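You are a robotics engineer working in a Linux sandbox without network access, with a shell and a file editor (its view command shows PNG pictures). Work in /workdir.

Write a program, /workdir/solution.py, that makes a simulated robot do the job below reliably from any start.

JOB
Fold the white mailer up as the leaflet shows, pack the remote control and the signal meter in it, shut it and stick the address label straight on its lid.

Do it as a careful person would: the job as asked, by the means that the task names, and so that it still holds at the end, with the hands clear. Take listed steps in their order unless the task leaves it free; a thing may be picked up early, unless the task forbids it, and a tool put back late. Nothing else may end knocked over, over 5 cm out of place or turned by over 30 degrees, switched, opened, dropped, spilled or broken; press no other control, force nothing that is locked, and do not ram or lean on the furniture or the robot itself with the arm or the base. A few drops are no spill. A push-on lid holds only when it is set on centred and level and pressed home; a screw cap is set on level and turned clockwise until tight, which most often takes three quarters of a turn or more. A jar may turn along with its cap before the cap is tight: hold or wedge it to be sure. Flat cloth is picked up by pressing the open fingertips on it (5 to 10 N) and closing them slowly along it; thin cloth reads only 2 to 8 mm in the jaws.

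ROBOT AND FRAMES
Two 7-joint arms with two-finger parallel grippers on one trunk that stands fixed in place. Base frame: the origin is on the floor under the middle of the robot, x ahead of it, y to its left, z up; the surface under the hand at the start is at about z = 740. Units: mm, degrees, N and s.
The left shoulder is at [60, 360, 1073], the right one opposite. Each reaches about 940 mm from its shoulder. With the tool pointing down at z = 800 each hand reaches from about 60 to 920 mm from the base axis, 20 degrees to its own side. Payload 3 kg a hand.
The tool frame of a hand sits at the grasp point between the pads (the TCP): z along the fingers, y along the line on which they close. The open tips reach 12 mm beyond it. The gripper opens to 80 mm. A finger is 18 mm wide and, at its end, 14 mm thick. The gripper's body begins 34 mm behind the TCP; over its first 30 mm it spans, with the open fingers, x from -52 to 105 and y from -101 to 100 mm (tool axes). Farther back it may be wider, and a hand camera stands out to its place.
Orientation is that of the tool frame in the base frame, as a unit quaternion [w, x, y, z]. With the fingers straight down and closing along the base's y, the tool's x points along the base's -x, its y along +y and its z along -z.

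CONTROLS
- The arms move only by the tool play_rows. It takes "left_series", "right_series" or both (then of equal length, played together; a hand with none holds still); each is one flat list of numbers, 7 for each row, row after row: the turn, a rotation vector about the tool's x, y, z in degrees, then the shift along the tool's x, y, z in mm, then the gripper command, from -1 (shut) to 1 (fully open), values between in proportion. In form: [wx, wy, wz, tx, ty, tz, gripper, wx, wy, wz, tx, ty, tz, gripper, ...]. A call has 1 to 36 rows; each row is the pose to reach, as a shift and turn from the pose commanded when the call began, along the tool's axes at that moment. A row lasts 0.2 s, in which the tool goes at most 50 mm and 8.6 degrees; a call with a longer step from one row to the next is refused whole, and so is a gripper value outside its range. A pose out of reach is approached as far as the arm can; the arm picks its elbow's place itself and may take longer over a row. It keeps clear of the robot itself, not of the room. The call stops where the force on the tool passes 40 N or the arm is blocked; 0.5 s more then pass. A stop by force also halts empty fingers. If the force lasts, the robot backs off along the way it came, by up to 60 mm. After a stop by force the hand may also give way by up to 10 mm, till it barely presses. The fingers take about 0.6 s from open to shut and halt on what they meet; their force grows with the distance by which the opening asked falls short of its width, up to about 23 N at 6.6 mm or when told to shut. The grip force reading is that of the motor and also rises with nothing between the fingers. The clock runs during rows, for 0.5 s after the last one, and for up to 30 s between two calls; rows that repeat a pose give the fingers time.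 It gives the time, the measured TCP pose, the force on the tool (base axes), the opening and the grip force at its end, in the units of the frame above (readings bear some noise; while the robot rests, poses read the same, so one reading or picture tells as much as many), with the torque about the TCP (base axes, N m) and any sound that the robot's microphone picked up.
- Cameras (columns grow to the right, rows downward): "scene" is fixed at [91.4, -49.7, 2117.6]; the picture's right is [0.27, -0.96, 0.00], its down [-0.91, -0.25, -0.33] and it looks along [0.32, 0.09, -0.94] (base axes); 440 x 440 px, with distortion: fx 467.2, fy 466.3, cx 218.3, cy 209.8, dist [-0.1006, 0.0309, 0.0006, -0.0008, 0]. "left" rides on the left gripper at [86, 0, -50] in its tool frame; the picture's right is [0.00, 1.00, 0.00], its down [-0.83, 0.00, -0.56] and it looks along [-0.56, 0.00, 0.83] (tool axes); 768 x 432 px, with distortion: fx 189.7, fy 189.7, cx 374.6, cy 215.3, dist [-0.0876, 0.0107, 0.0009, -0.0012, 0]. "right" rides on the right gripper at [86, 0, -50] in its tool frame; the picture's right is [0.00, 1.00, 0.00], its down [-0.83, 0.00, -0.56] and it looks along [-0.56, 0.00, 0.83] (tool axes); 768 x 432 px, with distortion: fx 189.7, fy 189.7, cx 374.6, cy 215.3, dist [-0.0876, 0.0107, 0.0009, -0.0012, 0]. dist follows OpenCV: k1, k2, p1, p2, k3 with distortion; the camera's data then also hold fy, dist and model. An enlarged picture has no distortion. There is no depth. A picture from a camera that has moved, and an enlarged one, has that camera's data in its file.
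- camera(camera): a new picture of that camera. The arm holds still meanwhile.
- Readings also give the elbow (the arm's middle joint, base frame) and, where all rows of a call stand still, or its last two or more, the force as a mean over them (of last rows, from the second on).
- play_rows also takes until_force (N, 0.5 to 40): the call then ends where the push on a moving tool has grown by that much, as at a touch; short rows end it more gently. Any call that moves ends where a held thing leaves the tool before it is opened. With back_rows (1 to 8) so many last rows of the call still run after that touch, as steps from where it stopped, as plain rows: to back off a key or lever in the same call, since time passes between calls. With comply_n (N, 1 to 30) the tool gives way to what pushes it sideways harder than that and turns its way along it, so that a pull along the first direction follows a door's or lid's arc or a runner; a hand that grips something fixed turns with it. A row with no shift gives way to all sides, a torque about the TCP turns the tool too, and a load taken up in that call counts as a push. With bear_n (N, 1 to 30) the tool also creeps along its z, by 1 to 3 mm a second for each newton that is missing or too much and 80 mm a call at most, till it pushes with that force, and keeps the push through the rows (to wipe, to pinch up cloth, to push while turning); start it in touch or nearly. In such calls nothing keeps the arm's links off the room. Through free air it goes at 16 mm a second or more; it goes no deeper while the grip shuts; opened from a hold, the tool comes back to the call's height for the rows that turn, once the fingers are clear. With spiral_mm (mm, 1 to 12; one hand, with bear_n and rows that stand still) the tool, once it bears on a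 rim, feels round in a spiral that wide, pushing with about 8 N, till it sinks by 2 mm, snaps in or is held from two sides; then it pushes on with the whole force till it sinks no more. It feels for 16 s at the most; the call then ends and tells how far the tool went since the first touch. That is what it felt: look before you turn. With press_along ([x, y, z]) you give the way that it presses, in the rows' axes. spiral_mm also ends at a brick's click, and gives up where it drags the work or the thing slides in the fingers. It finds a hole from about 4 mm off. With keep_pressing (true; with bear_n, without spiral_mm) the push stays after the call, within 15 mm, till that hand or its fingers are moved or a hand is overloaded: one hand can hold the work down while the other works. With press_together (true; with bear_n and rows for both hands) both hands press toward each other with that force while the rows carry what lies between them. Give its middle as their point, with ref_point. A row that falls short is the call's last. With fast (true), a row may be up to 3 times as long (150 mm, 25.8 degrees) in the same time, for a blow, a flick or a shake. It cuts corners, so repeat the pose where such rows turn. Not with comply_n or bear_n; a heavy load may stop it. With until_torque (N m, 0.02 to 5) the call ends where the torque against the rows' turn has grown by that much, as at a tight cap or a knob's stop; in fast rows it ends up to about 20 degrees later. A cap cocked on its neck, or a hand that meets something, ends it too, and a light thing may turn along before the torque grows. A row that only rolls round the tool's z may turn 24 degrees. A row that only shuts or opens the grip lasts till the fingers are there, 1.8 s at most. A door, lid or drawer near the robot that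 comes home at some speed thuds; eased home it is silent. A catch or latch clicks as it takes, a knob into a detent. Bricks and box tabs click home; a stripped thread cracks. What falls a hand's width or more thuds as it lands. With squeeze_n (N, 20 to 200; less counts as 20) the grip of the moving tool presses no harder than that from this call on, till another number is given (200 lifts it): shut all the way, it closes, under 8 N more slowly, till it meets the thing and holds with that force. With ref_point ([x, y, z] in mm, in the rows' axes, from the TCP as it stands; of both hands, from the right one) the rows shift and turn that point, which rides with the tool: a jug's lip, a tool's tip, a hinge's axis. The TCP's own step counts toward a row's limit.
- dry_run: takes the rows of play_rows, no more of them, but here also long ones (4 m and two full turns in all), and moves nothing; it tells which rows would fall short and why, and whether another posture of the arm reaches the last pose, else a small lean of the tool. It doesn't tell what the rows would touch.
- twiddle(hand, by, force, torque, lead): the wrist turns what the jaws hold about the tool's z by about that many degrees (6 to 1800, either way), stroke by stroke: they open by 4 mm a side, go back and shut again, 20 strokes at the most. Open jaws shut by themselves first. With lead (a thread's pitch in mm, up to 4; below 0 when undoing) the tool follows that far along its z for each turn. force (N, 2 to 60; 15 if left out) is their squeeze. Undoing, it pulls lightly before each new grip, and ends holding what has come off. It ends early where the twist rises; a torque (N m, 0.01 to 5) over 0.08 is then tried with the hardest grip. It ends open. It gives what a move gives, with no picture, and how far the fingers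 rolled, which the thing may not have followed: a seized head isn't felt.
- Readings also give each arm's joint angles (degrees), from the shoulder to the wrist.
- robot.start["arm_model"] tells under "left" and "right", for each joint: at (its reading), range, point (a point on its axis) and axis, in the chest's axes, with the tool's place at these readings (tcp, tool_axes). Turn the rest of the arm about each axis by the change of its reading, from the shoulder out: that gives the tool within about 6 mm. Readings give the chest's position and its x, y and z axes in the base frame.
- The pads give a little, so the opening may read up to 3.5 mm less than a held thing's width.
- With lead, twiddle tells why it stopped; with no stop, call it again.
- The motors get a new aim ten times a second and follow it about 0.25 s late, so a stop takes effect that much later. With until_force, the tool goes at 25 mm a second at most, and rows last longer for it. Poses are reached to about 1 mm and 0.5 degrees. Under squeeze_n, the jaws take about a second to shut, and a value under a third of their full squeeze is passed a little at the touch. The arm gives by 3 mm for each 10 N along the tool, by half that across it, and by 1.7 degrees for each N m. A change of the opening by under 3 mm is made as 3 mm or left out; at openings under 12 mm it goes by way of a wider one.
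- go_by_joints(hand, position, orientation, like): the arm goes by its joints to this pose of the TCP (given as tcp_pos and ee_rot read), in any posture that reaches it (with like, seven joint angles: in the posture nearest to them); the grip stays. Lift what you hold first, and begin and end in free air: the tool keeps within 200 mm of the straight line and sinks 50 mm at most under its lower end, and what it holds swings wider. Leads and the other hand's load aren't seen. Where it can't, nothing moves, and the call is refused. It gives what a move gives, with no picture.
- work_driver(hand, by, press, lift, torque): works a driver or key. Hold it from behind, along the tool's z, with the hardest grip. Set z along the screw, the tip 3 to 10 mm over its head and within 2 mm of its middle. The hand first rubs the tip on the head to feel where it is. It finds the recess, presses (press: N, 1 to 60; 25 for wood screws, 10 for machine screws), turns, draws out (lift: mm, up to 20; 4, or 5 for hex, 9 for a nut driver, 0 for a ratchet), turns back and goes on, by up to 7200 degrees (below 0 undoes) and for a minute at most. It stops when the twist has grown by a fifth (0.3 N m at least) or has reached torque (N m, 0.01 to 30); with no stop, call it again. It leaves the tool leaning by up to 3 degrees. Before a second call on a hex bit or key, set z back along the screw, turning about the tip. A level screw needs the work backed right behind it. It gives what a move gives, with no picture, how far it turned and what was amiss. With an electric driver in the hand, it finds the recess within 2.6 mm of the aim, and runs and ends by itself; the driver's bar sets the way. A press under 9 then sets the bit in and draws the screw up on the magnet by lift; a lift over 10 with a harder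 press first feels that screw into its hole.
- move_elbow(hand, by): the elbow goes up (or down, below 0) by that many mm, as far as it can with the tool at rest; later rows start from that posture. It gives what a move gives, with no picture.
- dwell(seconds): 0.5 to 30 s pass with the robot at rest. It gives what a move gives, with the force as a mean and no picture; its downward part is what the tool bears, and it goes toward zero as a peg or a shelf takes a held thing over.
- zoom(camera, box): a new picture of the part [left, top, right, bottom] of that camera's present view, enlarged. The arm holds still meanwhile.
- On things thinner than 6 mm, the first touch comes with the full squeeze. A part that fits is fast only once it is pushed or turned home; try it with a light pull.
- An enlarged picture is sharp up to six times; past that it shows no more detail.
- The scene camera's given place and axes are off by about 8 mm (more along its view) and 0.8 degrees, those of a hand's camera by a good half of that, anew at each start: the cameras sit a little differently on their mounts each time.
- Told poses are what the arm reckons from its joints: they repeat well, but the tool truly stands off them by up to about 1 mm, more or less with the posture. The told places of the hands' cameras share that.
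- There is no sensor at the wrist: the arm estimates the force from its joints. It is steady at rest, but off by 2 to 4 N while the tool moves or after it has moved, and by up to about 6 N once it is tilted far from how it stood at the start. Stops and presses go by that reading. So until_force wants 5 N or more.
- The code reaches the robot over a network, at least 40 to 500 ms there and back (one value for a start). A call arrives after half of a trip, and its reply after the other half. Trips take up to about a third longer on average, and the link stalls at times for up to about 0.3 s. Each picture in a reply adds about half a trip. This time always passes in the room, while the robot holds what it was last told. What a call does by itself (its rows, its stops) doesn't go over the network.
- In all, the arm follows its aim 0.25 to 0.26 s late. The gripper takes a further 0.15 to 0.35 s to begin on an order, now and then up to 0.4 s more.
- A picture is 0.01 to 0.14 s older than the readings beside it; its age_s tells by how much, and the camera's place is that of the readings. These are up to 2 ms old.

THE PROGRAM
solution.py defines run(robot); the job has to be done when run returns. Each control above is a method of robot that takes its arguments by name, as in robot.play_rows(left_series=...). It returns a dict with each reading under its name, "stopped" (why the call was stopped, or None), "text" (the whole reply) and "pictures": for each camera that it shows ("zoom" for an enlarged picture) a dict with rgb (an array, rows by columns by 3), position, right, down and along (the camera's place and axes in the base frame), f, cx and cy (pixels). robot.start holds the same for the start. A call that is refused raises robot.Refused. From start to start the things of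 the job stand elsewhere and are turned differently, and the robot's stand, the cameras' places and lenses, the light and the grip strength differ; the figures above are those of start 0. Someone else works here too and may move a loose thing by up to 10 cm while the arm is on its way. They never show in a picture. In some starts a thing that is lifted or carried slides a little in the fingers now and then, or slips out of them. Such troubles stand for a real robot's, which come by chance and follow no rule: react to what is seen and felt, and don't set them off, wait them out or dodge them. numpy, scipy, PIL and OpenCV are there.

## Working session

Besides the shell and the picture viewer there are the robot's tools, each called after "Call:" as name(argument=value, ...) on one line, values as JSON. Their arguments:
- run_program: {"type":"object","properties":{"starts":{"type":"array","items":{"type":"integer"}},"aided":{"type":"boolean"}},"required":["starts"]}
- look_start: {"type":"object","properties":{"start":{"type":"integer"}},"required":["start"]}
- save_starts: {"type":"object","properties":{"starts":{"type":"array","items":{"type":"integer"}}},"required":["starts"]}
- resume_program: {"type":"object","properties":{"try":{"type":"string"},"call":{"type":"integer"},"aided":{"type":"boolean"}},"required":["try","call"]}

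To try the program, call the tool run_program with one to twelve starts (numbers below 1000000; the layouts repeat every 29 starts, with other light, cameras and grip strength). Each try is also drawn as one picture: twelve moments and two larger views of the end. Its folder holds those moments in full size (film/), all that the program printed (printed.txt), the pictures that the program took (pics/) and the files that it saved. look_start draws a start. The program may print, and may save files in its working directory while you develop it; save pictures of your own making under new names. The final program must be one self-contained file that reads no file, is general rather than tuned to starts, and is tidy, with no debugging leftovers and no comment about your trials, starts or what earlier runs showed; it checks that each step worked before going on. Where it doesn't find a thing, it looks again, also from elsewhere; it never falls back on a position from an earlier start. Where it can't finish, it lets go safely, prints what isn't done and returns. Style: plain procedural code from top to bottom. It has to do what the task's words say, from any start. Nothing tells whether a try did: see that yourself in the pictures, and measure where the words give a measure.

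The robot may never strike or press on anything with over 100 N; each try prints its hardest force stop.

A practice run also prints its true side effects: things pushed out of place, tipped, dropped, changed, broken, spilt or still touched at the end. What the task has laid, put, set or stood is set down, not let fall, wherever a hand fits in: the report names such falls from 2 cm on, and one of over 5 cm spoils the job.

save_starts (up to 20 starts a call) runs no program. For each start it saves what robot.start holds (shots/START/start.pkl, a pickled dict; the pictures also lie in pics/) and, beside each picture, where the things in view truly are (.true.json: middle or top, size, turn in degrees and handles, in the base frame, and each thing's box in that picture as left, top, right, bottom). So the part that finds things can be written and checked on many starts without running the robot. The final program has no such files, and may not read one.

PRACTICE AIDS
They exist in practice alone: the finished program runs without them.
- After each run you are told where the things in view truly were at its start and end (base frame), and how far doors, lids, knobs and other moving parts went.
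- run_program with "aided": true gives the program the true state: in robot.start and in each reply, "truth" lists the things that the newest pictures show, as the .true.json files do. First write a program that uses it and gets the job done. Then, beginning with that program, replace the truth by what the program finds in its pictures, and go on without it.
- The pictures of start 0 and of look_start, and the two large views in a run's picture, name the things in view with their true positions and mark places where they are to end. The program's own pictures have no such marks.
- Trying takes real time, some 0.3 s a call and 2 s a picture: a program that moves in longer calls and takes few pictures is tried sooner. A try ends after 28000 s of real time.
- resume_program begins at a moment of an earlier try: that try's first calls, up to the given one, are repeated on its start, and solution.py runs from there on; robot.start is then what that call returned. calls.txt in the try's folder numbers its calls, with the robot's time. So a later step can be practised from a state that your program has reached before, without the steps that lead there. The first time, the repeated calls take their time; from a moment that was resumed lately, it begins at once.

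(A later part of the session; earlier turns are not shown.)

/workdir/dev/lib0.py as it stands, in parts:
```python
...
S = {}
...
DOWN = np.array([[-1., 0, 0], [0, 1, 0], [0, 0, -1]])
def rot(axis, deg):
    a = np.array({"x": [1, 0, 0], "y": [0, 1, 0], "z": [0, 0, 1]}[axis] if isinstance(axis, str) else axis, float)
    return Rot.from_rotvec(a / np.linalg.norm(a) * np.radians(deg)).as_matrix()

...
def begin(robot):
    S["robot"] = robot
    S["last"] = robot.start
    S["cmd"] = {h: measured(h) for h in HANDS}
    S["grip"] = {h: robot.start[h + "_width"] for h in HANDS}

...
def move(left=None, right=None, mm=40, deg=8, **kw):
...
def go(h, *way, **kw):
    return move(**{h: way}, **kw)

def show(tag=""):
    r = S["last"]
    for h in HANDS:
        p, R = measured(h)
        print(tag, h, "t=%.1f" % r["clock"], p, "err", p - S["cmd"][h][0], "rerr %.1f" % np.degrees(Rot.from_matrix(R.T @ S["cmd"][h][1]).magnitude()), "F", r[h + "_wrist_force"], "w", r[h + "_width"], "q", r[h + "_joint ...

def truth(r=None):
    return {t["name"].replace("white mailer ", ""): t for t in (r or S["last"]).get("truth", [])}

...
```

```bash
cd /workdir; head -c 3500 runs/004_start0/printed.txt; ls runs/004_start0/pics; cat > dev/mont.py <<'EOF'
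import sys
from PIL import Image, ImageDraw
import os
out=sys.argv[1]; cols=int(sys.argv[2]); fs=sys.argv[3:]
ims=[Image.open(f).convert('RGB') for f in fs]
w=max(i.size[0] for i in ims); h=max(i.size[1] for i in ims)
rows=(len(ims)+cols-1)//cols
W=Image.new('RGB',(w*cols,h*rows))
for k,(i,f) in enumerate(zip(ims,fs)):
    W.paste(i,((k%cols)*w,(k//cols)*h)); ImageDraw.Draw(W).text(((k%cols)*w+3,(k//cols)*h+3),os.path.basename(f),fill=(255,255,0))
W.save(out)
EOF
python3 dev/mont.py pics/m.png 2 $(ls runs/004_start0/pics/*.png | grep -v 000_)
```

```text
clock: 3.4
left_tcp_pos: [450.0, 199.9, 1000.3]
left_ee_rot: [0.327, 0.628, 0.626, -0.326]
left_wrist_force: [0.0, 3.7, 1.7]
left_wrist_torque: [0.31, 0.03, 0.05]
left_width: 79.9
left_finger_force: 0.0
left_joint angles: [54.8, -20.9, -48.9, 153.2, 56.3, 49.0, -124.9]
left_elbow: [74.8, 445.9, 1388.0]
right_tcp_pos: [450.3, -100.9, 950.1]
right_ee_rot: [0.0, 0.0, 1.0, 0.0]
right_wrist_force: [0.4, 0.8, 2.0]
right_wrist_torque: [-0.12, -0.05, -0.09]
right_width: 79.9
right_finger_force: 0.1
right_joint angles: [25.9, -3.0, 7.8, 141.9, 0.6, 41.0, 33.1]
right_elbow: [114.1, -322.0, 1392.9]
left joints allow a turn about the tool's z of: [160.0, -240.0]
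right joints allow a turn about the tool's z of: [80.0, -240.0]
chest position: [0.0, 0.1, 1073.1]
chest axes: [[1.0, 0.0, -0.0001], [0.0, 1.0, 0.0], [0.0001, 0.0, 1.0]]
dict_keys(['stopped', 'text', 'clock', 'left_tcp_pos', 'left_ee_rot', 'left_wrist_force', 'left_wrist_torque', 'left_width', 'left_finger_force', 'left_joint angles', 'left_elbow', 'right_tcp_pos', 'right_ee_rot', 'right_wrist_force', 'right_wrist_torque', 'right_width', 'right_finger_force', 'right_joint angles', 'right_elbow', "left joints allow a turn about the tool's z of", "right joints allow a turn about the tool's z of", 'chest position', 'chest axes', 'truth', 'pictures']) []
['white mailer', 'remote control', 'inside', 'signal meter', 'address label', 'right outer wall', 'right front ear', 'right wall top', 'front wall', 'right inner wall', 'right back ear', 'back wall', 'left inner wall', 'left wall top', 'left outer wall', 'left back ear']
 left t=3.4 [ 450.   199.9 1000.3] err [ 0.  -0.1  0.3] rerr 0.2 F [0.0, 3.7, 1.7] w 79.9 q [54.8, -20.9, -48.9, 153.2, 56.3, 49.0, -124.9]
 right t=3.4 [ 450.3 -100.9  950.1] err [ 0.3 -0.9  0.1] rerr 0.0 F [0.4, 0.8, 2.0] w 79.9 q [25.9, -3.0, 7.8, 141.9, 0.6, 41.0, 33.1]
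 left t=7.3 [ 450.   200.2 1000.2] err [0.  0.2 0.2] rerr 0.2 F [0.2, 3.6, 1.8] w 79.9 q [54.8, -20.9, -48.9, 153.2, 56.3, 48.9, -124.9]
 right t=7.3 [ 450.1 -100.4  950.2] err [ 0.1 -0.4  0.2] rerr 0.3 F [0.6, 0.8, 0.2] w 79.9 q [27.8, -2.9, 5.9, 141.7, 0.5, 41.3, -56.8]
 left t=9.9 [ 450.   200.2 1000.2] err [0.  0.2 0.2] rerr 0.2 F [0.3, 3.5, 1.8] w 79.9 q [54.8, -20.9, -48.9, 153.2, 56.3, 48.9, -124.9]
 right t=9.9 [ 450.  -100.4  950.2] err [ 0.  -0.4  0.2] rerr 0.3 F [0.6, 0.8, 0.3] w 0.0 q [27.8, -2.9, 5.9, 141.8, 0.5, 41.3, -56.6]
clock: 9.9
left_tcp_pos: [450.0, 200.2, 1000.2]
left_ee_rot: [0.328, 0.627, 0.627, -0.325]
left_wrist_force: [0.3, 3.5, 1.8]
left_mean force: [0.25, 3.53, 1.81]
left_wrist_torque: [0.35, 0.06, 0.03]
left_width: 79.9
left_finger_force: 0.0
left_joint angles: [54.8, -20.9, -48.9, 153.2, 56.3, 48.9, -124.9]
left_elbow: [74.8, 445.9, 1388.0]
right_tcp_pos: [450.0, -100.4, 950.2]
right_ee_rot: [-0.002, -0.706, 0.708, 0.001]
right_wrist_force: [0.6, 0.8, 0.3]
right_mean force: [0.63, 0.8, 0.28]
right_wrist_torque: [-0.22, 0.01, -0.04]
right_width: 0.0
right_finger_force: 18.3
right_joint angles: [27.8, -2.9, 5.9, 141.8, 0.5, 41.3, -56.6]
right_elbow: [115.1, -321.9, 1393.1]
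right joints allow a turn about the tool's z of: [170.0, -150.0]
chest position: [-0.1, 0.1, 1073.1]
chest axes: [[1.0, 0.0, 0.0], [0.0, 1.0, 0.0], [0.0, 0.0, 1.0]]
dict_keys(['stopped', 'text', 'taken', 'truth', 'pictures']) taken
['white mailer', 'remote control', 'inside', 'signal meter', 'address label', 'right outer wall', 'right front ear', 'right wall top', 'front wall', 'right inner wall', 'right back 000_left.json
000_left.png
000_right.json
000_right.png
000_scene.json
000_scene.png
002_left.json
002_left.png
003_zoom.json
003_zoom.png
006_zoom.json
006_zoom.png
008_zoom.json
008_zoom.png
009_right.json
009_right.png
010_scene.json
010_scene.png
```

View /workdir/pics/m.png

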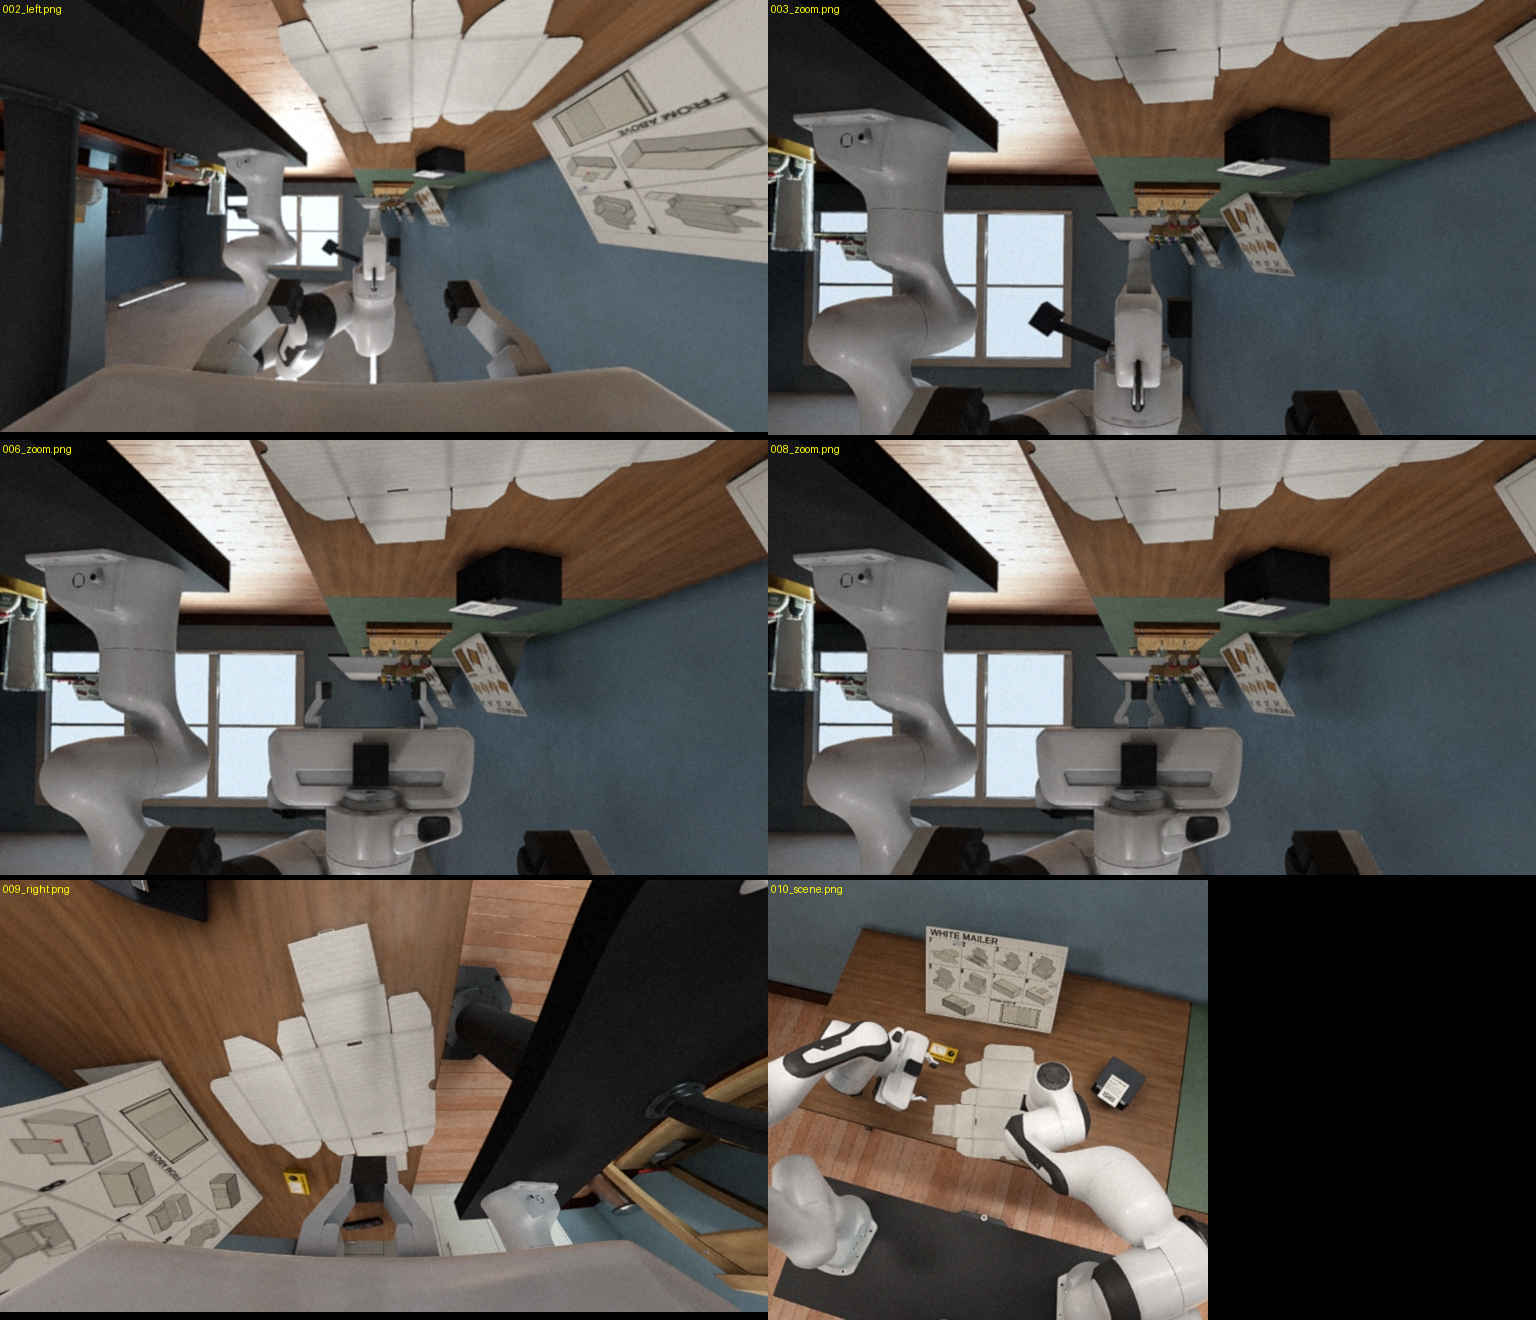

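```bash
cd /workdir; cat > dev/vis0.py <<'EOF'
import numpy as np, cv2, json, pickle, glob
def project(pic, P):
    d = np.asarray(P, float) - pic["position"]
    z = d @ np.asarray(pic["along"])
    zz = np.where(z > 1, z, 1.)
    x, y = d @ np.asarray(pic["right"]) / zz, d @ np.asarray(pic["down"]) / zz
    ok = (z > 1)
    if "dist" in pic:
        k1, k2, p1, p2, k3 = pic["dist"]
        r2 = x * x + y * y
        ok &= r2 < 9
        s = 1 + r2 * (k1 + r2 * (k2 + r2 * k3))
        x, y = x * s + 2 * p1 * x * y + p2 * (r2 + 2 * x * x), y * s + p1 * (r2 + 2 * y * y) + 2 * p2 * x * y
    u, v = pic["cx"] + pic["f"] * x, pic["cy"] + pic.get("fy", pic["f"]) * y
    return np.stack([np.where(ok, u, -1e4), np.where(ok, v, -1e4)], -1)
def warp(pic, P):
    uv = project(pic, P).astype(np.float32)
    return cv2.remap(pic["rgb"], uv[..., 0], uv[..., 1], cv2.INTER_LINEAR)
def loadpic(path):
    p = json.load(open(path.replace(".png", ".json")))
    p = {k: (np.array(v) if isinstance(v, list) else v) for k, v in p.items()}
    p["rgb"] = cv2.imread(path)[..., ::-1].copy()
    return p
def start_truth(s):
    T = {}
    for f in glob.glob(f'/workdir/shots/{s}/pics/*.true.json'):
        for t in json.load(open(f))['things']: T[t['name']] = t
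    return T
EOF
cat > dev/t1.py <<'EOF'
from vis0 import *
tiles=[]
for s in range(29):
    st=pickle.load(open(f'/workdir/shots/{s}/start.pkl','rb'))
    X,Y=np.meshgrid(np.arange(1100,100,-4.),np.arange(750,-750,-4.),indexing='ij')
    im=warp(st['pictures']['scene'],np.stack([X,Y,X*0+740],-1))
    for x in (300,500,700,900): cv2.line(im,(0,(1100-x)//4),(400,(1100-x)//4),(0,255,0),1)
    cv2.line(im,(187,0),(187,300),(0,255,0),1)
    cv2.putText(im,str(s),(5,20),0,0.7,(255,255,0),2)
    tiles.append(im)
tiles.append(tiles[0]*0)
W=np.vstack([np.hstack(tiles[i*5:i*5+5]) for i in range(6)])
cv2.imwrite('/workdir/pics/m.png',W[...,::-1])
EOF
cd dev; python3 t1.py
```

```text
(no output)
```

View /workdir/pics/m.png

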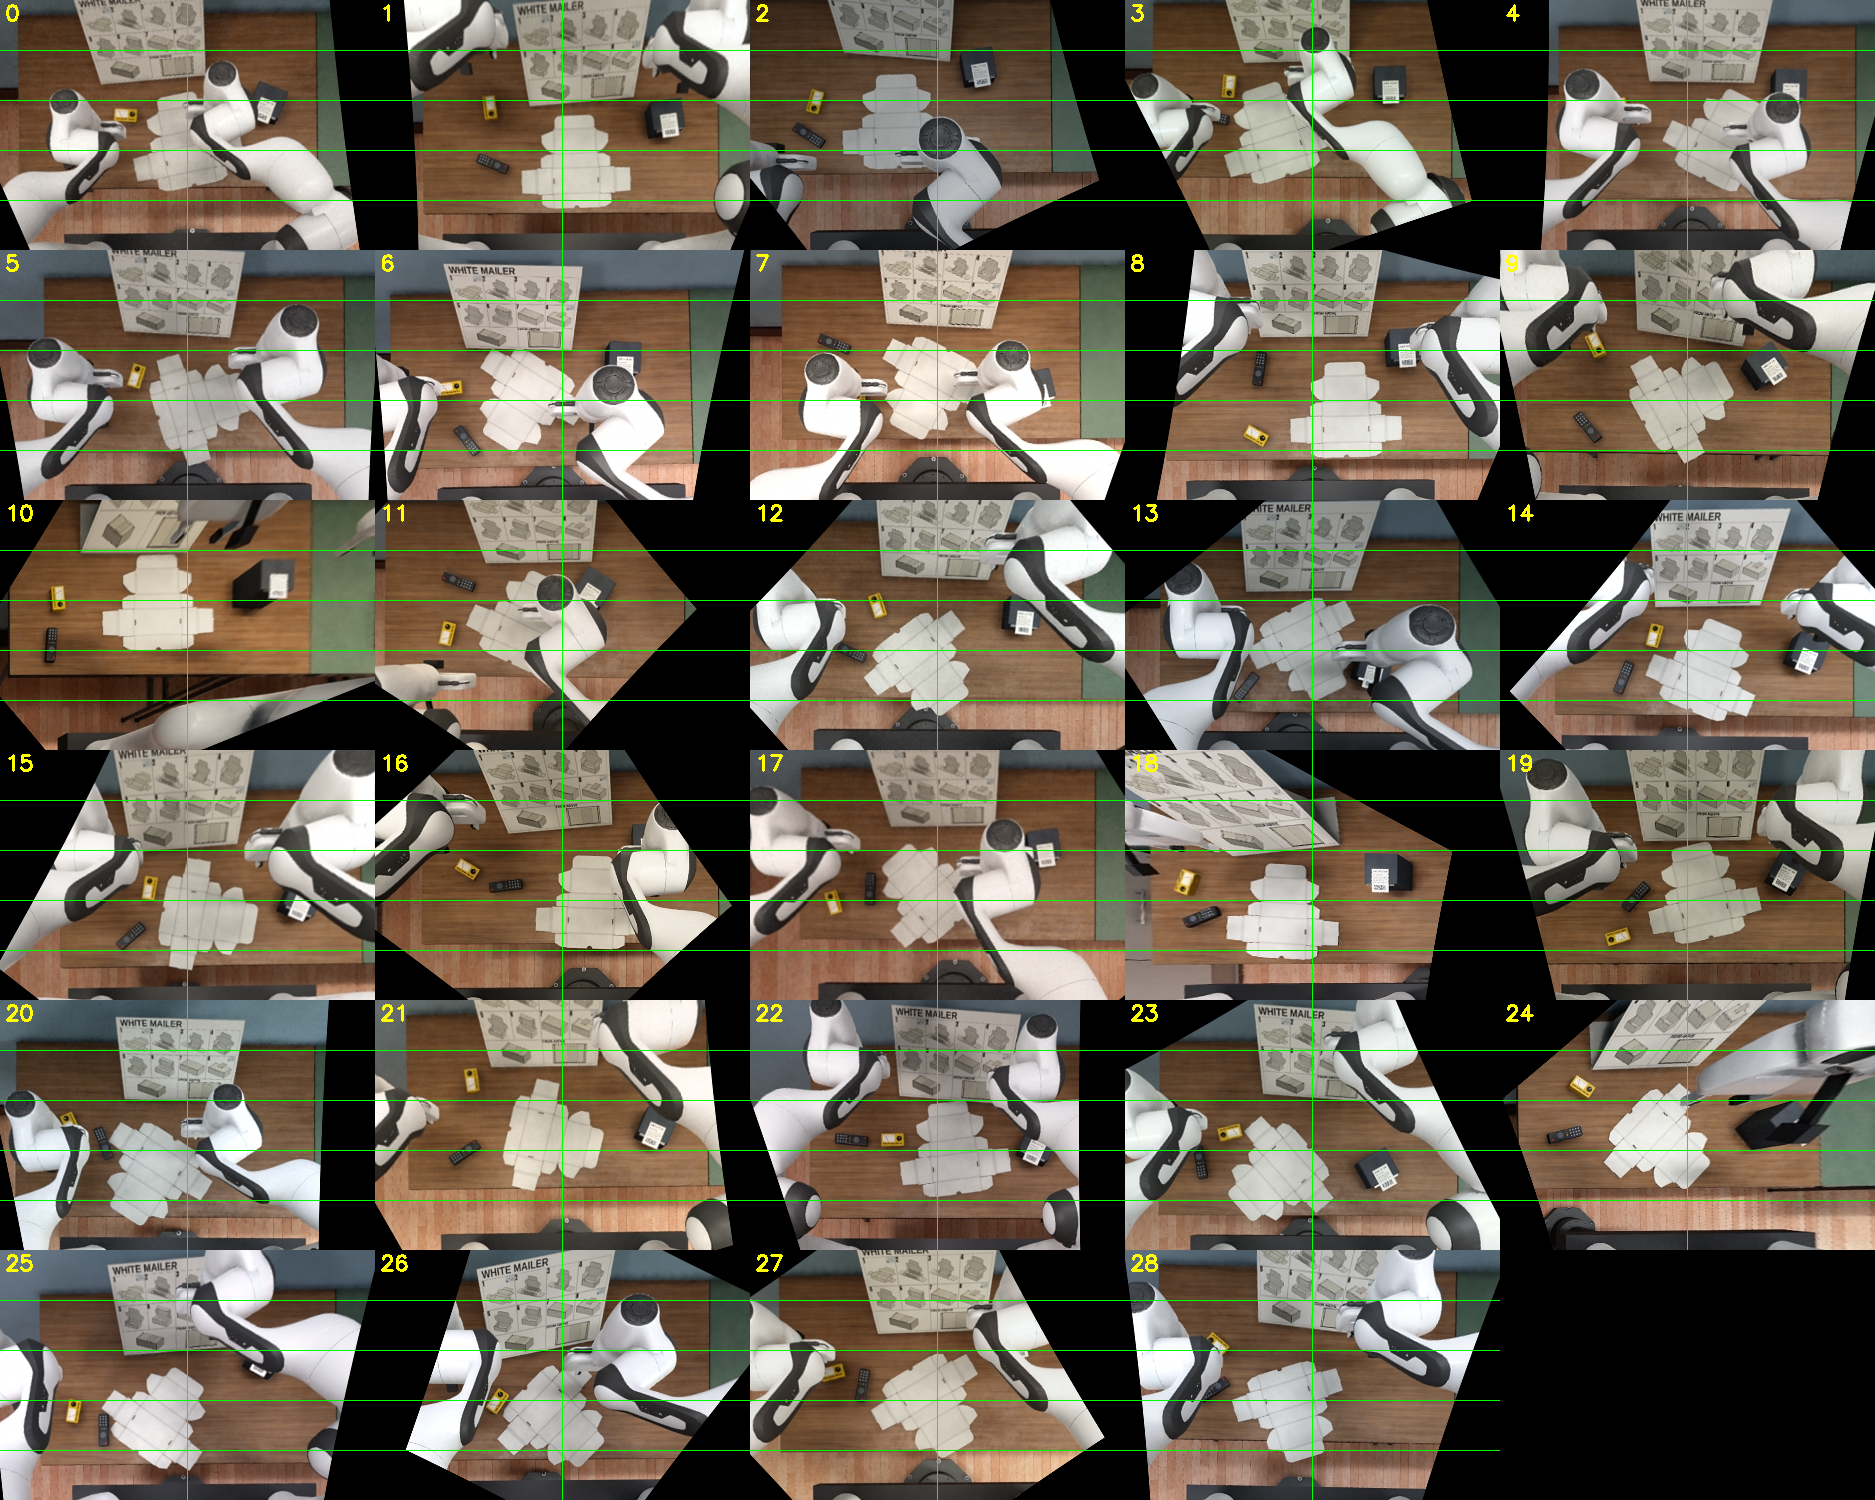

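```bash
cd /workdir/dev; cat > e2.py <<'EOF'
def run(robot):
    begin(robot)
    m = truth()["white mailer"]
    c = np.array(m["centre"])
    # camera straight down over the blank
    R = rot("y", 34) @ DOWN
    cam = np.array([c[0] + 70, c[1], 1200.])
    p = cam - R @ np.array([86, 0, -50.])
    r = move(left=[([450, 450, 1050], DOWN)], right=[(p, R, 80)]); show()
    print(robot.camera(camera="right")["pictures"]["right"]["along"])
    robot.zoom(camera="right", box=[260, 120, 490, 310])
    for b in ([270, 125, 380, 215], [370, 125, 480, 215], [270, 205, 380, 300], [370, 205, 480, 300]):
        robot.zoom(camera="right", box=b)
    # close look at the fingers of the right hand
    RL = rot("x", -56) @ rot("z", -90) @ DOWN
    cam = np.array([450, 150., 950])
    r = move(left=[([450, 300, 1000], RL)], right=[([450, -100, 950], DOWN, 0)])
    move(left=[(cam - RL @ np.array([86, 0, -50.]), RL)]); show()
    robot.zoom(camera="left", box=[310, 190, 440, 300])
    r = move(right=[([450, -100, 950], rot("z", 90) @ DOWN, 0)]); show()
    robot.zoom(camera="left", box=[310, 190, 440, 300])
    r = move(right=[([450, -100, 950], rot("z", 90) @ DOWN, 80)]*3); show()
    robot.zoom(camera="left", box=[280, 190, 470, 330])
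EOF
cat lib0.py e2.py > ../solution.py
```

```text
(no output)
```

Call:
run_program(starts=[1], aided=true)

```text
start 1: the program ran to its end; ended at 13 s after 14 calls; force stops 0; side effects: none; picture: runs/005_start1/film.png
truly, at the start (base frame, mm): white mailer middle [376.0, -50.0, 741.0], turned -88.0 degrees; remote control middle [443.0, 286.0, 748.0], turned -112.0 degrees; white mailer inside top [380.0, -50.0, 743.0], turned -88.0 degrees; signal meter middle [667.0, 296.0, 748.0], turned -174.0 degrees; address label middle [560.0, -399.0, 815.0], turned -82.0 degrees; label feeder middle [601.0, -393.0, 777.0], turned -82.0 degrees; white mailer right lid wing middle [540.0, -151.0, 741.0], turned to 0.0 degrees (shut 90.0, open 0.0); white mailer right back ear middle [459.0, -162.0, 741.0], turned to 0.0 degrees (shut 90.0, open 0.0); leaflet middle [790.0, -65.0, 873.0], turned -85.0 degrees; white mailer right inner wall middle [381.0, -240.0, 741.0], turned to -0.0 degrees (shut 90.0, open 0.0); white mailer right wall top middle [380.0, -208.0, 741.0], turned to -0.0 degrees (shut 90.0, open 0.0); white mailer left lid wing middle [534.0, 61.0, 741.0], turned to 0.0 degrees (shut 90.0, open 0.0); white mailer right outer wall middle [380.0, -175.0, 741.0], turned to -0.0 degrees (shut 90.0, open 0.0); white mailer tuck flap middle [612.0, -43.0, 741.0], turned to -0.0 degrees (shut 90.0, open 0.0); white mailer lid middle [537.0, -45.0, 741.0], turned to -0.0 degrees (shut 90.0, open 0.0); white mailer left back ear middle [453.0, 67.0, 741.0], turned to 0.0 degrees (shut 90.0, open 0.0)
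truly, at the end (base frame, mm): white mailer middle [376.0, -50.0, 741.0], turned -88.0 degrees; remote control middle [443.0, 286.0, 748.0], turned -112.0 degrees; white mailer inside top [380.0, -50.0, 743.0], turned -88.0 degrees; signal meter middle [667.0, 296.0, 748.0], turned -174.0 degrees; address label middle [560.0, -399.0, 815.0], turned -82.0 degrees; white mailer back wall middle [457.0, -48.0, 741.0], turned to -0.0 degrees (shut 90.0, open 0.0); white mailer right back ear middle [459.0, -162.0, 741.0], turned to 0.0 degrees (shut 90.0, open 0.0); white mailer right outer wall middle [380.0, -175.0, 741.0], turned to -0.0 degrees (shut 90.0, open 0.0); white mailer lid middle [537.0, -45.0, 741.0], turned to -0.0 degrees (shut 90.0, open 0.0); white mailer right lid wing middle [540.0, -151.0, 741.0], turned to 0.0 degrees (shut 90.0, open 0.0); white mailer right wall top middle [380.0, -208.0, 741.0], turned to -0.0 degrees (shut 90.0, open 0.0); white mailer left back ear middle [453.0, 67.0, 741.0], turned to 0.0 degrees (shut 90.0, open 0.0); white mailer right inner wall middle [381.0, -240.0, 741.0], turned to -0.0 degrees (shut 90.0, open 0.0); white mailer front wall middle [295.0, -52.0, 741.0], turned to 0.0 degrees (shut 90.0, open 0.0); white mailer left outer wall middle [373.0, 76.0, 741.0], turned to -0.0 degrees (shut 90.0, open 0.0); white mailer right front ear middle [300.0, -167.0, 741.0], turned to -0.0 degrees (shut 90.0, open 0.0)
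truly, parts that move: white mailer right lid wing turns from 90 (shut) to 0 (open) degrees: 0 at the start, 0 to 0 on the way, 0 at the end; white mailer right back ear turns from 90 (shut) to 0 (open) degrees: 0 at the start, 0 to 0 on the way, 0 at the end; white mailer right inner wall turns from 90 (shut) to 0 (open) degrees: -0 at the start, -0 to -0 on the way, -0 at the end; white mailer right wall top turns from 90 (shut) to 0 (open) degrees: -0 at the start, -0 to -0 on the way, -0 at the end; white mailer left lid wing turns from 90 (shut) to 0 (open) degrees: 0 at the start, 0 to 0 on the way, 0 at the end; white mailer right outer wall turns from 90 (shut) to 0 (open) degrees: -0 at the start, -0 to -0 on the way, -0 at the end; white mailer tuck flap turns from 90 (shut) to 0 (open) degrees: -0 at the start, -0 to -0 on the way, -0 at the end; white mailer lid turns from 90 (shut) to 0 (open) degrees: -0 at the start, -0 to -0 on the way, -0 at the end
 left t=2.3 [ 449.7  449.9 1050.2] err [-0.3 -0.1  0.2] rerr 0.0 F [0.0, -0.4, 1.3] w 80.0 q [-3.6, -24.8, -9.0, 147.1, -4.4, 57.5, -9.4]
 right t=2.3 [ 489.1  -50.3 1110.9] err [-0.2 -0.3  0.4] rerr 0.2 F [-0.3, -0.7, -1.0] w 80.0 q [17.8, 14.6, 12.8, 92.8, 14.0, 102.3, 30.6]
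[ 0.  0. -1.]
 left t=7.9 [449.4  59.8 993.4] err [-0.6 -0.7  0.1] rerr 0.4 F [0.5, 0.8, -0.2] w 80.0 q [88.0, -12.8, -59.6, 146.5, 77.3, 38.0, -127.3]
 right t=7.9 [ 450.  -100.1  949.7] err [ 0.  -0.1 -0.3] rerr 0.3 F [-0.3, -0.5, 0.1] w 0.0 q [19.6, -3.0, 14.1, 142.0, 0.9, 40.9, 33.3]
 left t=11.0 [449.4  59.9 993.6] err [-0.6 -0.6  0.3] rerr 0.1 F [0.4, 0.1, -0.5] w 80.0 q [88.0, -12.8, -59.6, 146.5, 77.4, 38.1, -127.5]
 right t=11.0 [ 450.3 -100.3  949.8] err [ 0.3 -0.3 -0.2] rerr 0.2 F [-1.2, 0.7, 0.1] w 0.0 q [22.0, -2.9, 11.7, 141.9, 0.9, 40.9, -57.1]
 left t=13.0 [449.4  59.9 993.6] err [-0.6 -0.6  0.3] rerr 0.1 F [0.4, 0.1, -0.5] w 80.0 q [88.0, -12.8, -59.6, 146.5, 77.4, 38.1, -127.5]
 right t=13.0 [ 450.2 -100.3  949.8] err [ 0.2 -0.3 -0.2] rerr 0.1 F [-1.4, 0.8, 0.0] w 79.8 q [22.0, -2.9, 11.7, 141.9, 0.9, 40.9, -56.9]
```

```bash
cd /workdir/dev; ls ../runs/005_start1/pics; cat > t2.py <<'EOF'
from vis0 import *
import os
fs=sorted(glob.glob('/workdir/runs/005_start1/pics/*zoom.png'))
a=np.radians(-88.2); c=np.array([376,-50.])
U,V=np.meshgrid(np.arange(-240,240,0.25),np.arange(280,-130,-0.25))
P=np.stack([c[0]+U*np.cos(a)-V*np.sin(a),c[1]+U*np.sin(a)+V*np.cos(a),U*0+743],-1)
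im=warp(loadpic(fs[0]),P)
for f in fs[1:5]:
    i2=warp(loadpic(f),P); m=cv2.erode((i2.sum(-1)>0).astype(np.uint8),np.ones((9,9)))>0; im[m]=i2[m]
cv2.imwrite('/workdir/pics/blank.png',im[...,::-1])
for u in range(-240,240,20):
    x=int((u+240)*4); im[::6,x]=(0,255,0); cv2.putText(im,str(u),(x+2,15),0,0.5,(255,255,0),1)
for v in range(-120,280,20):
    y=int((280-v)*4); im[y,::6]=(0,255,0); cv2.putText(im,str(v),(2,y-2),0,0.5,(255,255,0),1)
cv2.imwrite('/workdir/pics/m.png',im[...,::-1])
os.system('python3 mont.py ../pics/m2.png 2 '+' '.join(fs[5:]))
EOF
python3 t2.py
```

```text
000_left.json
000_left.png
000_right.json
000_right.png
000_scene.json
000_scene.png
002_right.json
002_right.png
003_zoom.json
003_zoom.png
004_zoom.json
004_zoom.png
005_zoom.json
005_zoom.png
006_zoom.json
006_zoom.png
007_zoom.json
007_zoom.png
011_zoom.json
011_zoom.png
013_zoom.json
013_zoom.png
016_zoom.json
016_zoom.png
```

View /workdir/pics/m.png

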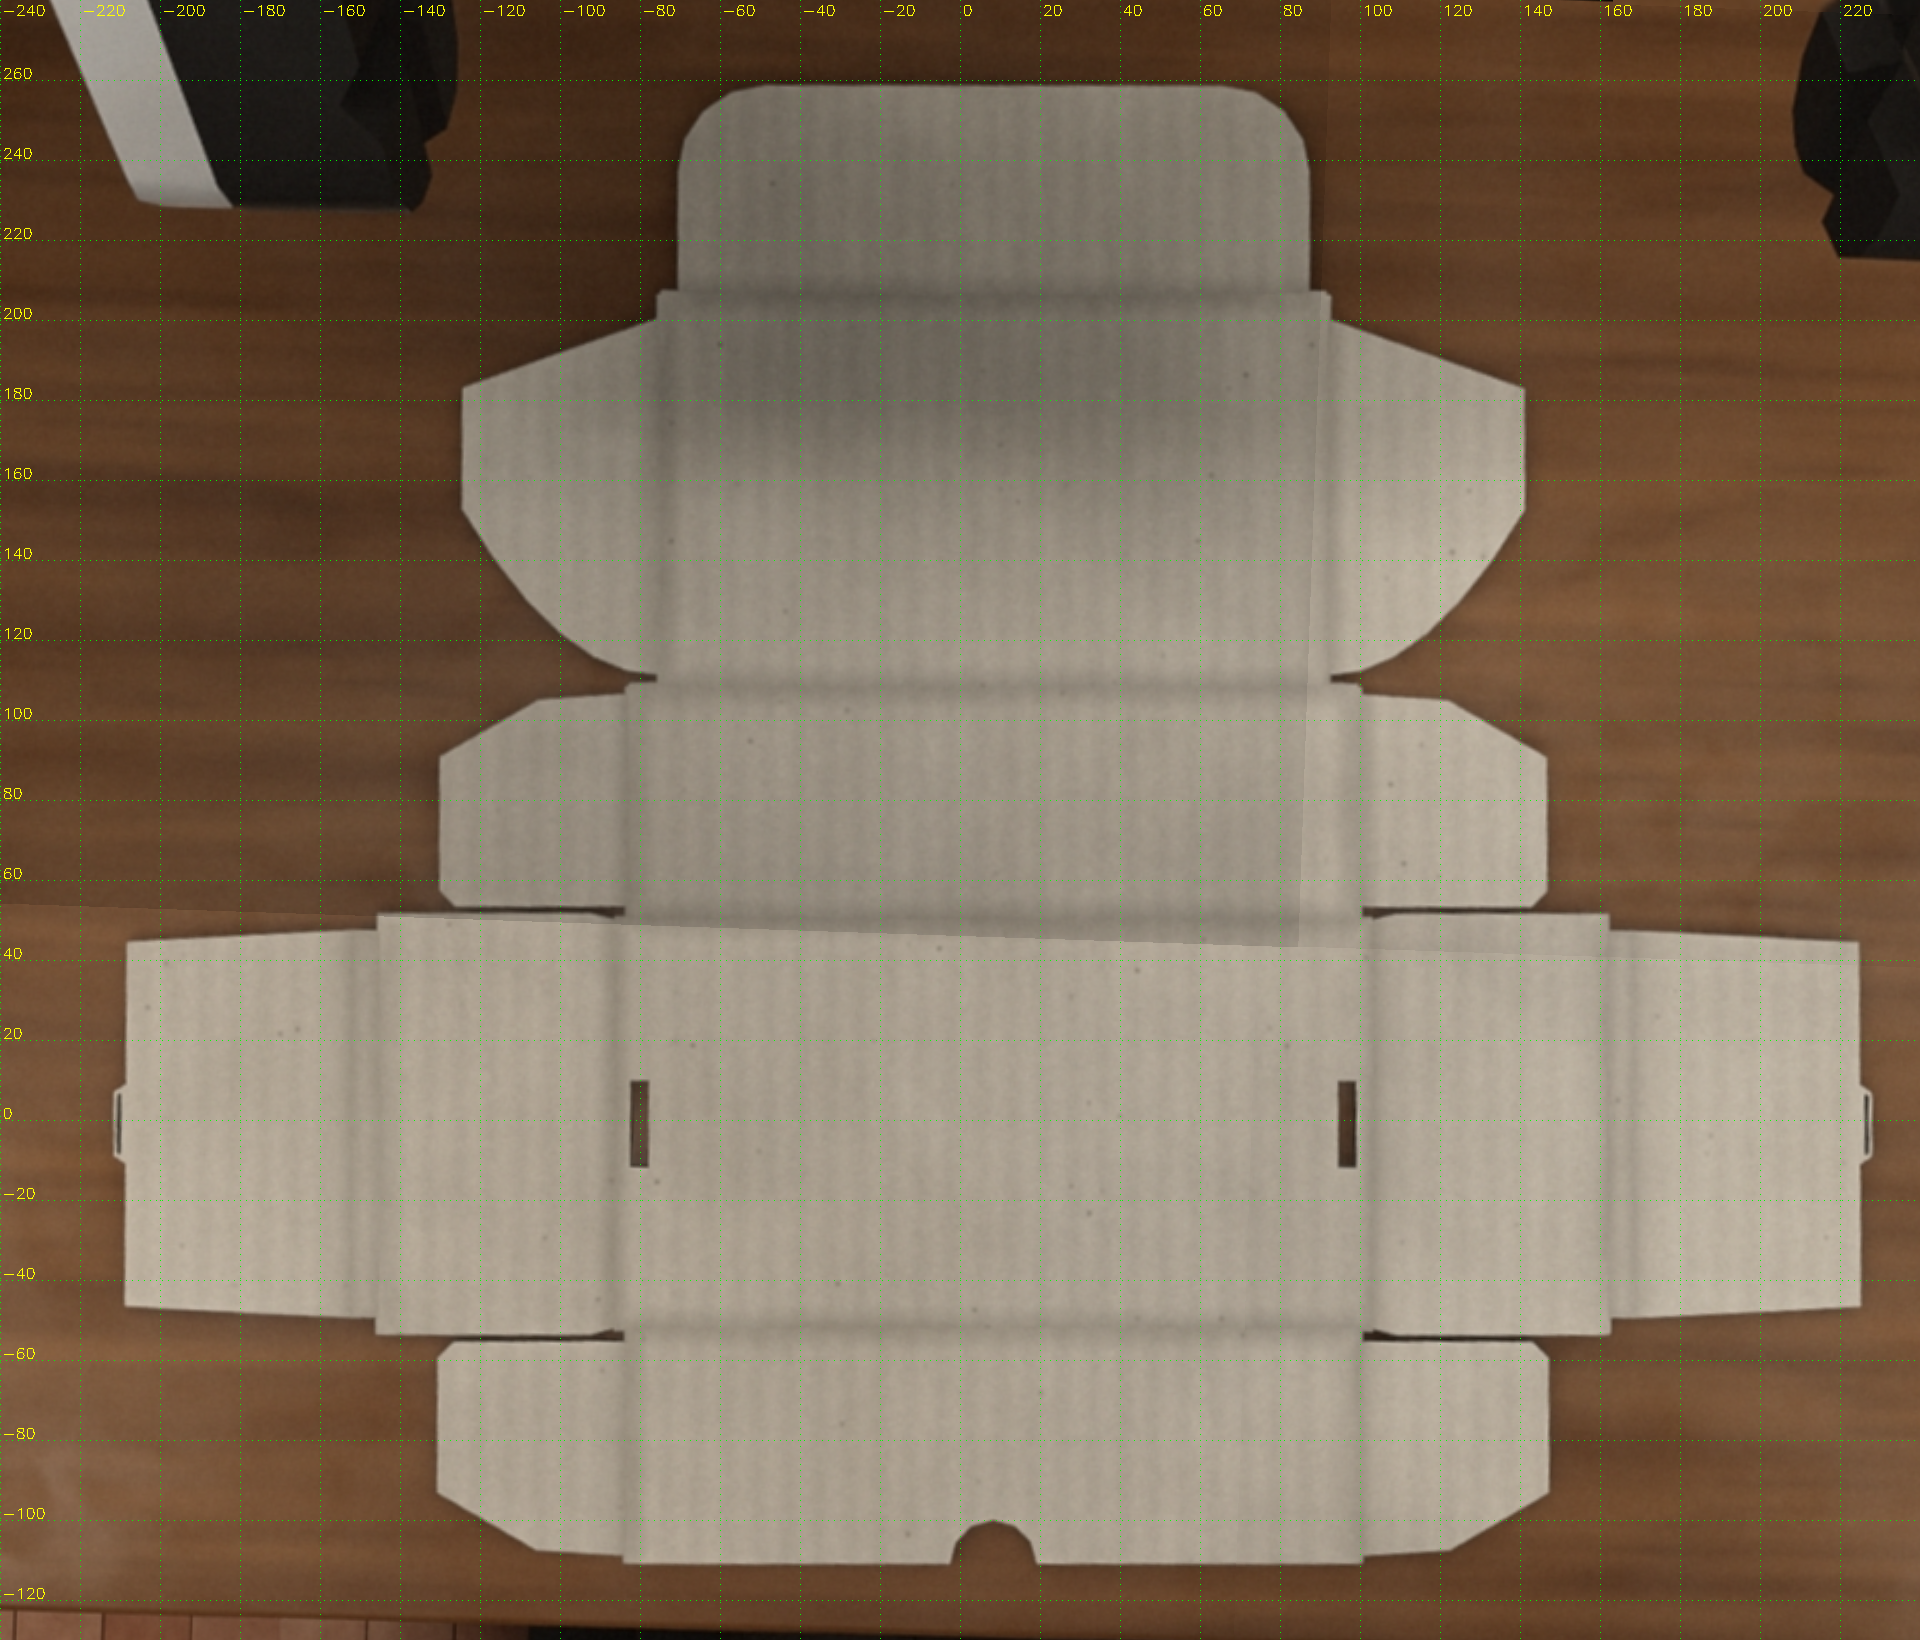

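View /workdir/pics/m2.png

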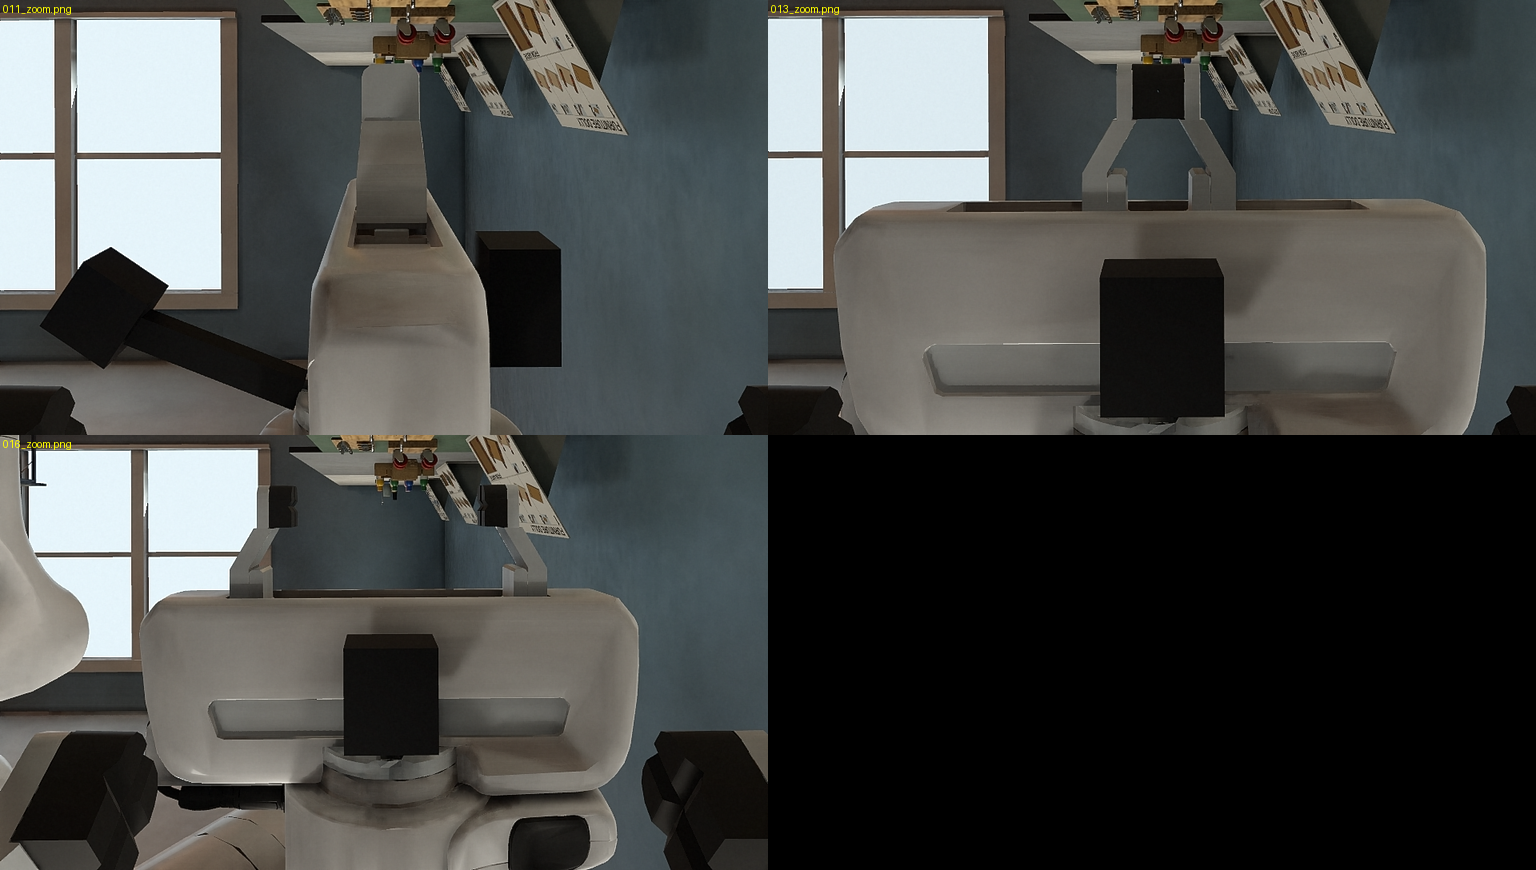

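```bash
cd /workdir/dev; cat >> lib0.py <<'EOF'

def frame_from_truth(r=None):
    T = truth(r); m = T["white mailer"]
    c = np.array(m["centre"], float); yaw = m["yaw"]
    for n, ref in (("right inner wall", 0), ("left inner wall", 180), ("tuck flap", 90)):
        if n in T and abs(T[n]["now"]) < 1 and abs(T[n]["centre"][2] - 741) < 2:
            d = np.array(T[n]["centre"]) - c
            yaw = np.degrees(np.arctan2(d[1], d[0])) - ref
            break
    S["O"] = np.array([c[0], c[1], 740.]); S["B"] = rot("z", yaw)
    print("frame", c, yaw)

def W(u, v, z):
    return S["O"] + S["B"] @ np.array([u, v, z], float)

def tool(cam_az, tilt=0, toward=0):
    """Fingers down, camera side at azimuth cam_az; then the tips swung by tilt toward azimuth 'toward'."""
    R = rot("z", cam_az - 180) @ DOWN
    return S["B"] @ rot(rot("z", toward) @ [0, -1, 0], tilt) @ R

def at(u, v, z, R, g=0, pt=(0, 0, 12)):
    return (W(u, v, z) - R @ np.array(pt, float), R, g)

def ang(tag="", cam=None):
    r = S["robot"].camera(camera=cam) if cam else S["last"]
    T = truth(r)
    m = T.get("white mailer", {})
    print(tag, m.get("centre"), m.get("yaw"), m.get("tilt"), {n: t["now"] for n, t in T.items() if "now" in t and abs(t["now"]) > 0.5})
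EOF
cat > e3.py <<'EOF'
def run(robot):
    begin(robot)
    frame_from_truth()
    Rr = tool(0); Rl = tool(180)
    move(left=[at(-235, 25, 150, Rl)], right=[at(40, 0, 150, Rr)])
    move(left=[at(-235, 25, 15, Rl)], right=[at(40, 0, 15, Rr)]); show()
    r = go("right", at(40, 0, -5, Rr), mm=3, until_force=6); show(); print(r["text"][:300])
    r = go("left", at(-235, 25, -5, Rl), mm=3, until_force=6); show()
    move(left=[at(-235, 25, 1.0, Rl)], right=[at(40, 0, -2, Rr)]); show()
    ang("", "left")
    r = go("left", at(-217 - 9 + 1, 25, 1.0, Rl), mm=3); show(); ang("push", "left")
    for a in (3, 6, 10, 15, 20, 30, 45):
        L = 121.2 - 1
        r = go("left", at(-95.8 - L * np.cos(np.radians(a)) - 9, 25, 1 + L * np.sin(np.radians(a)), Rl), mm=5); show(); ang(a, "left")
    ang("", "scene")
EOF
cat lib0.py e3.py > ../solution.py
```

```text
(no output)
```

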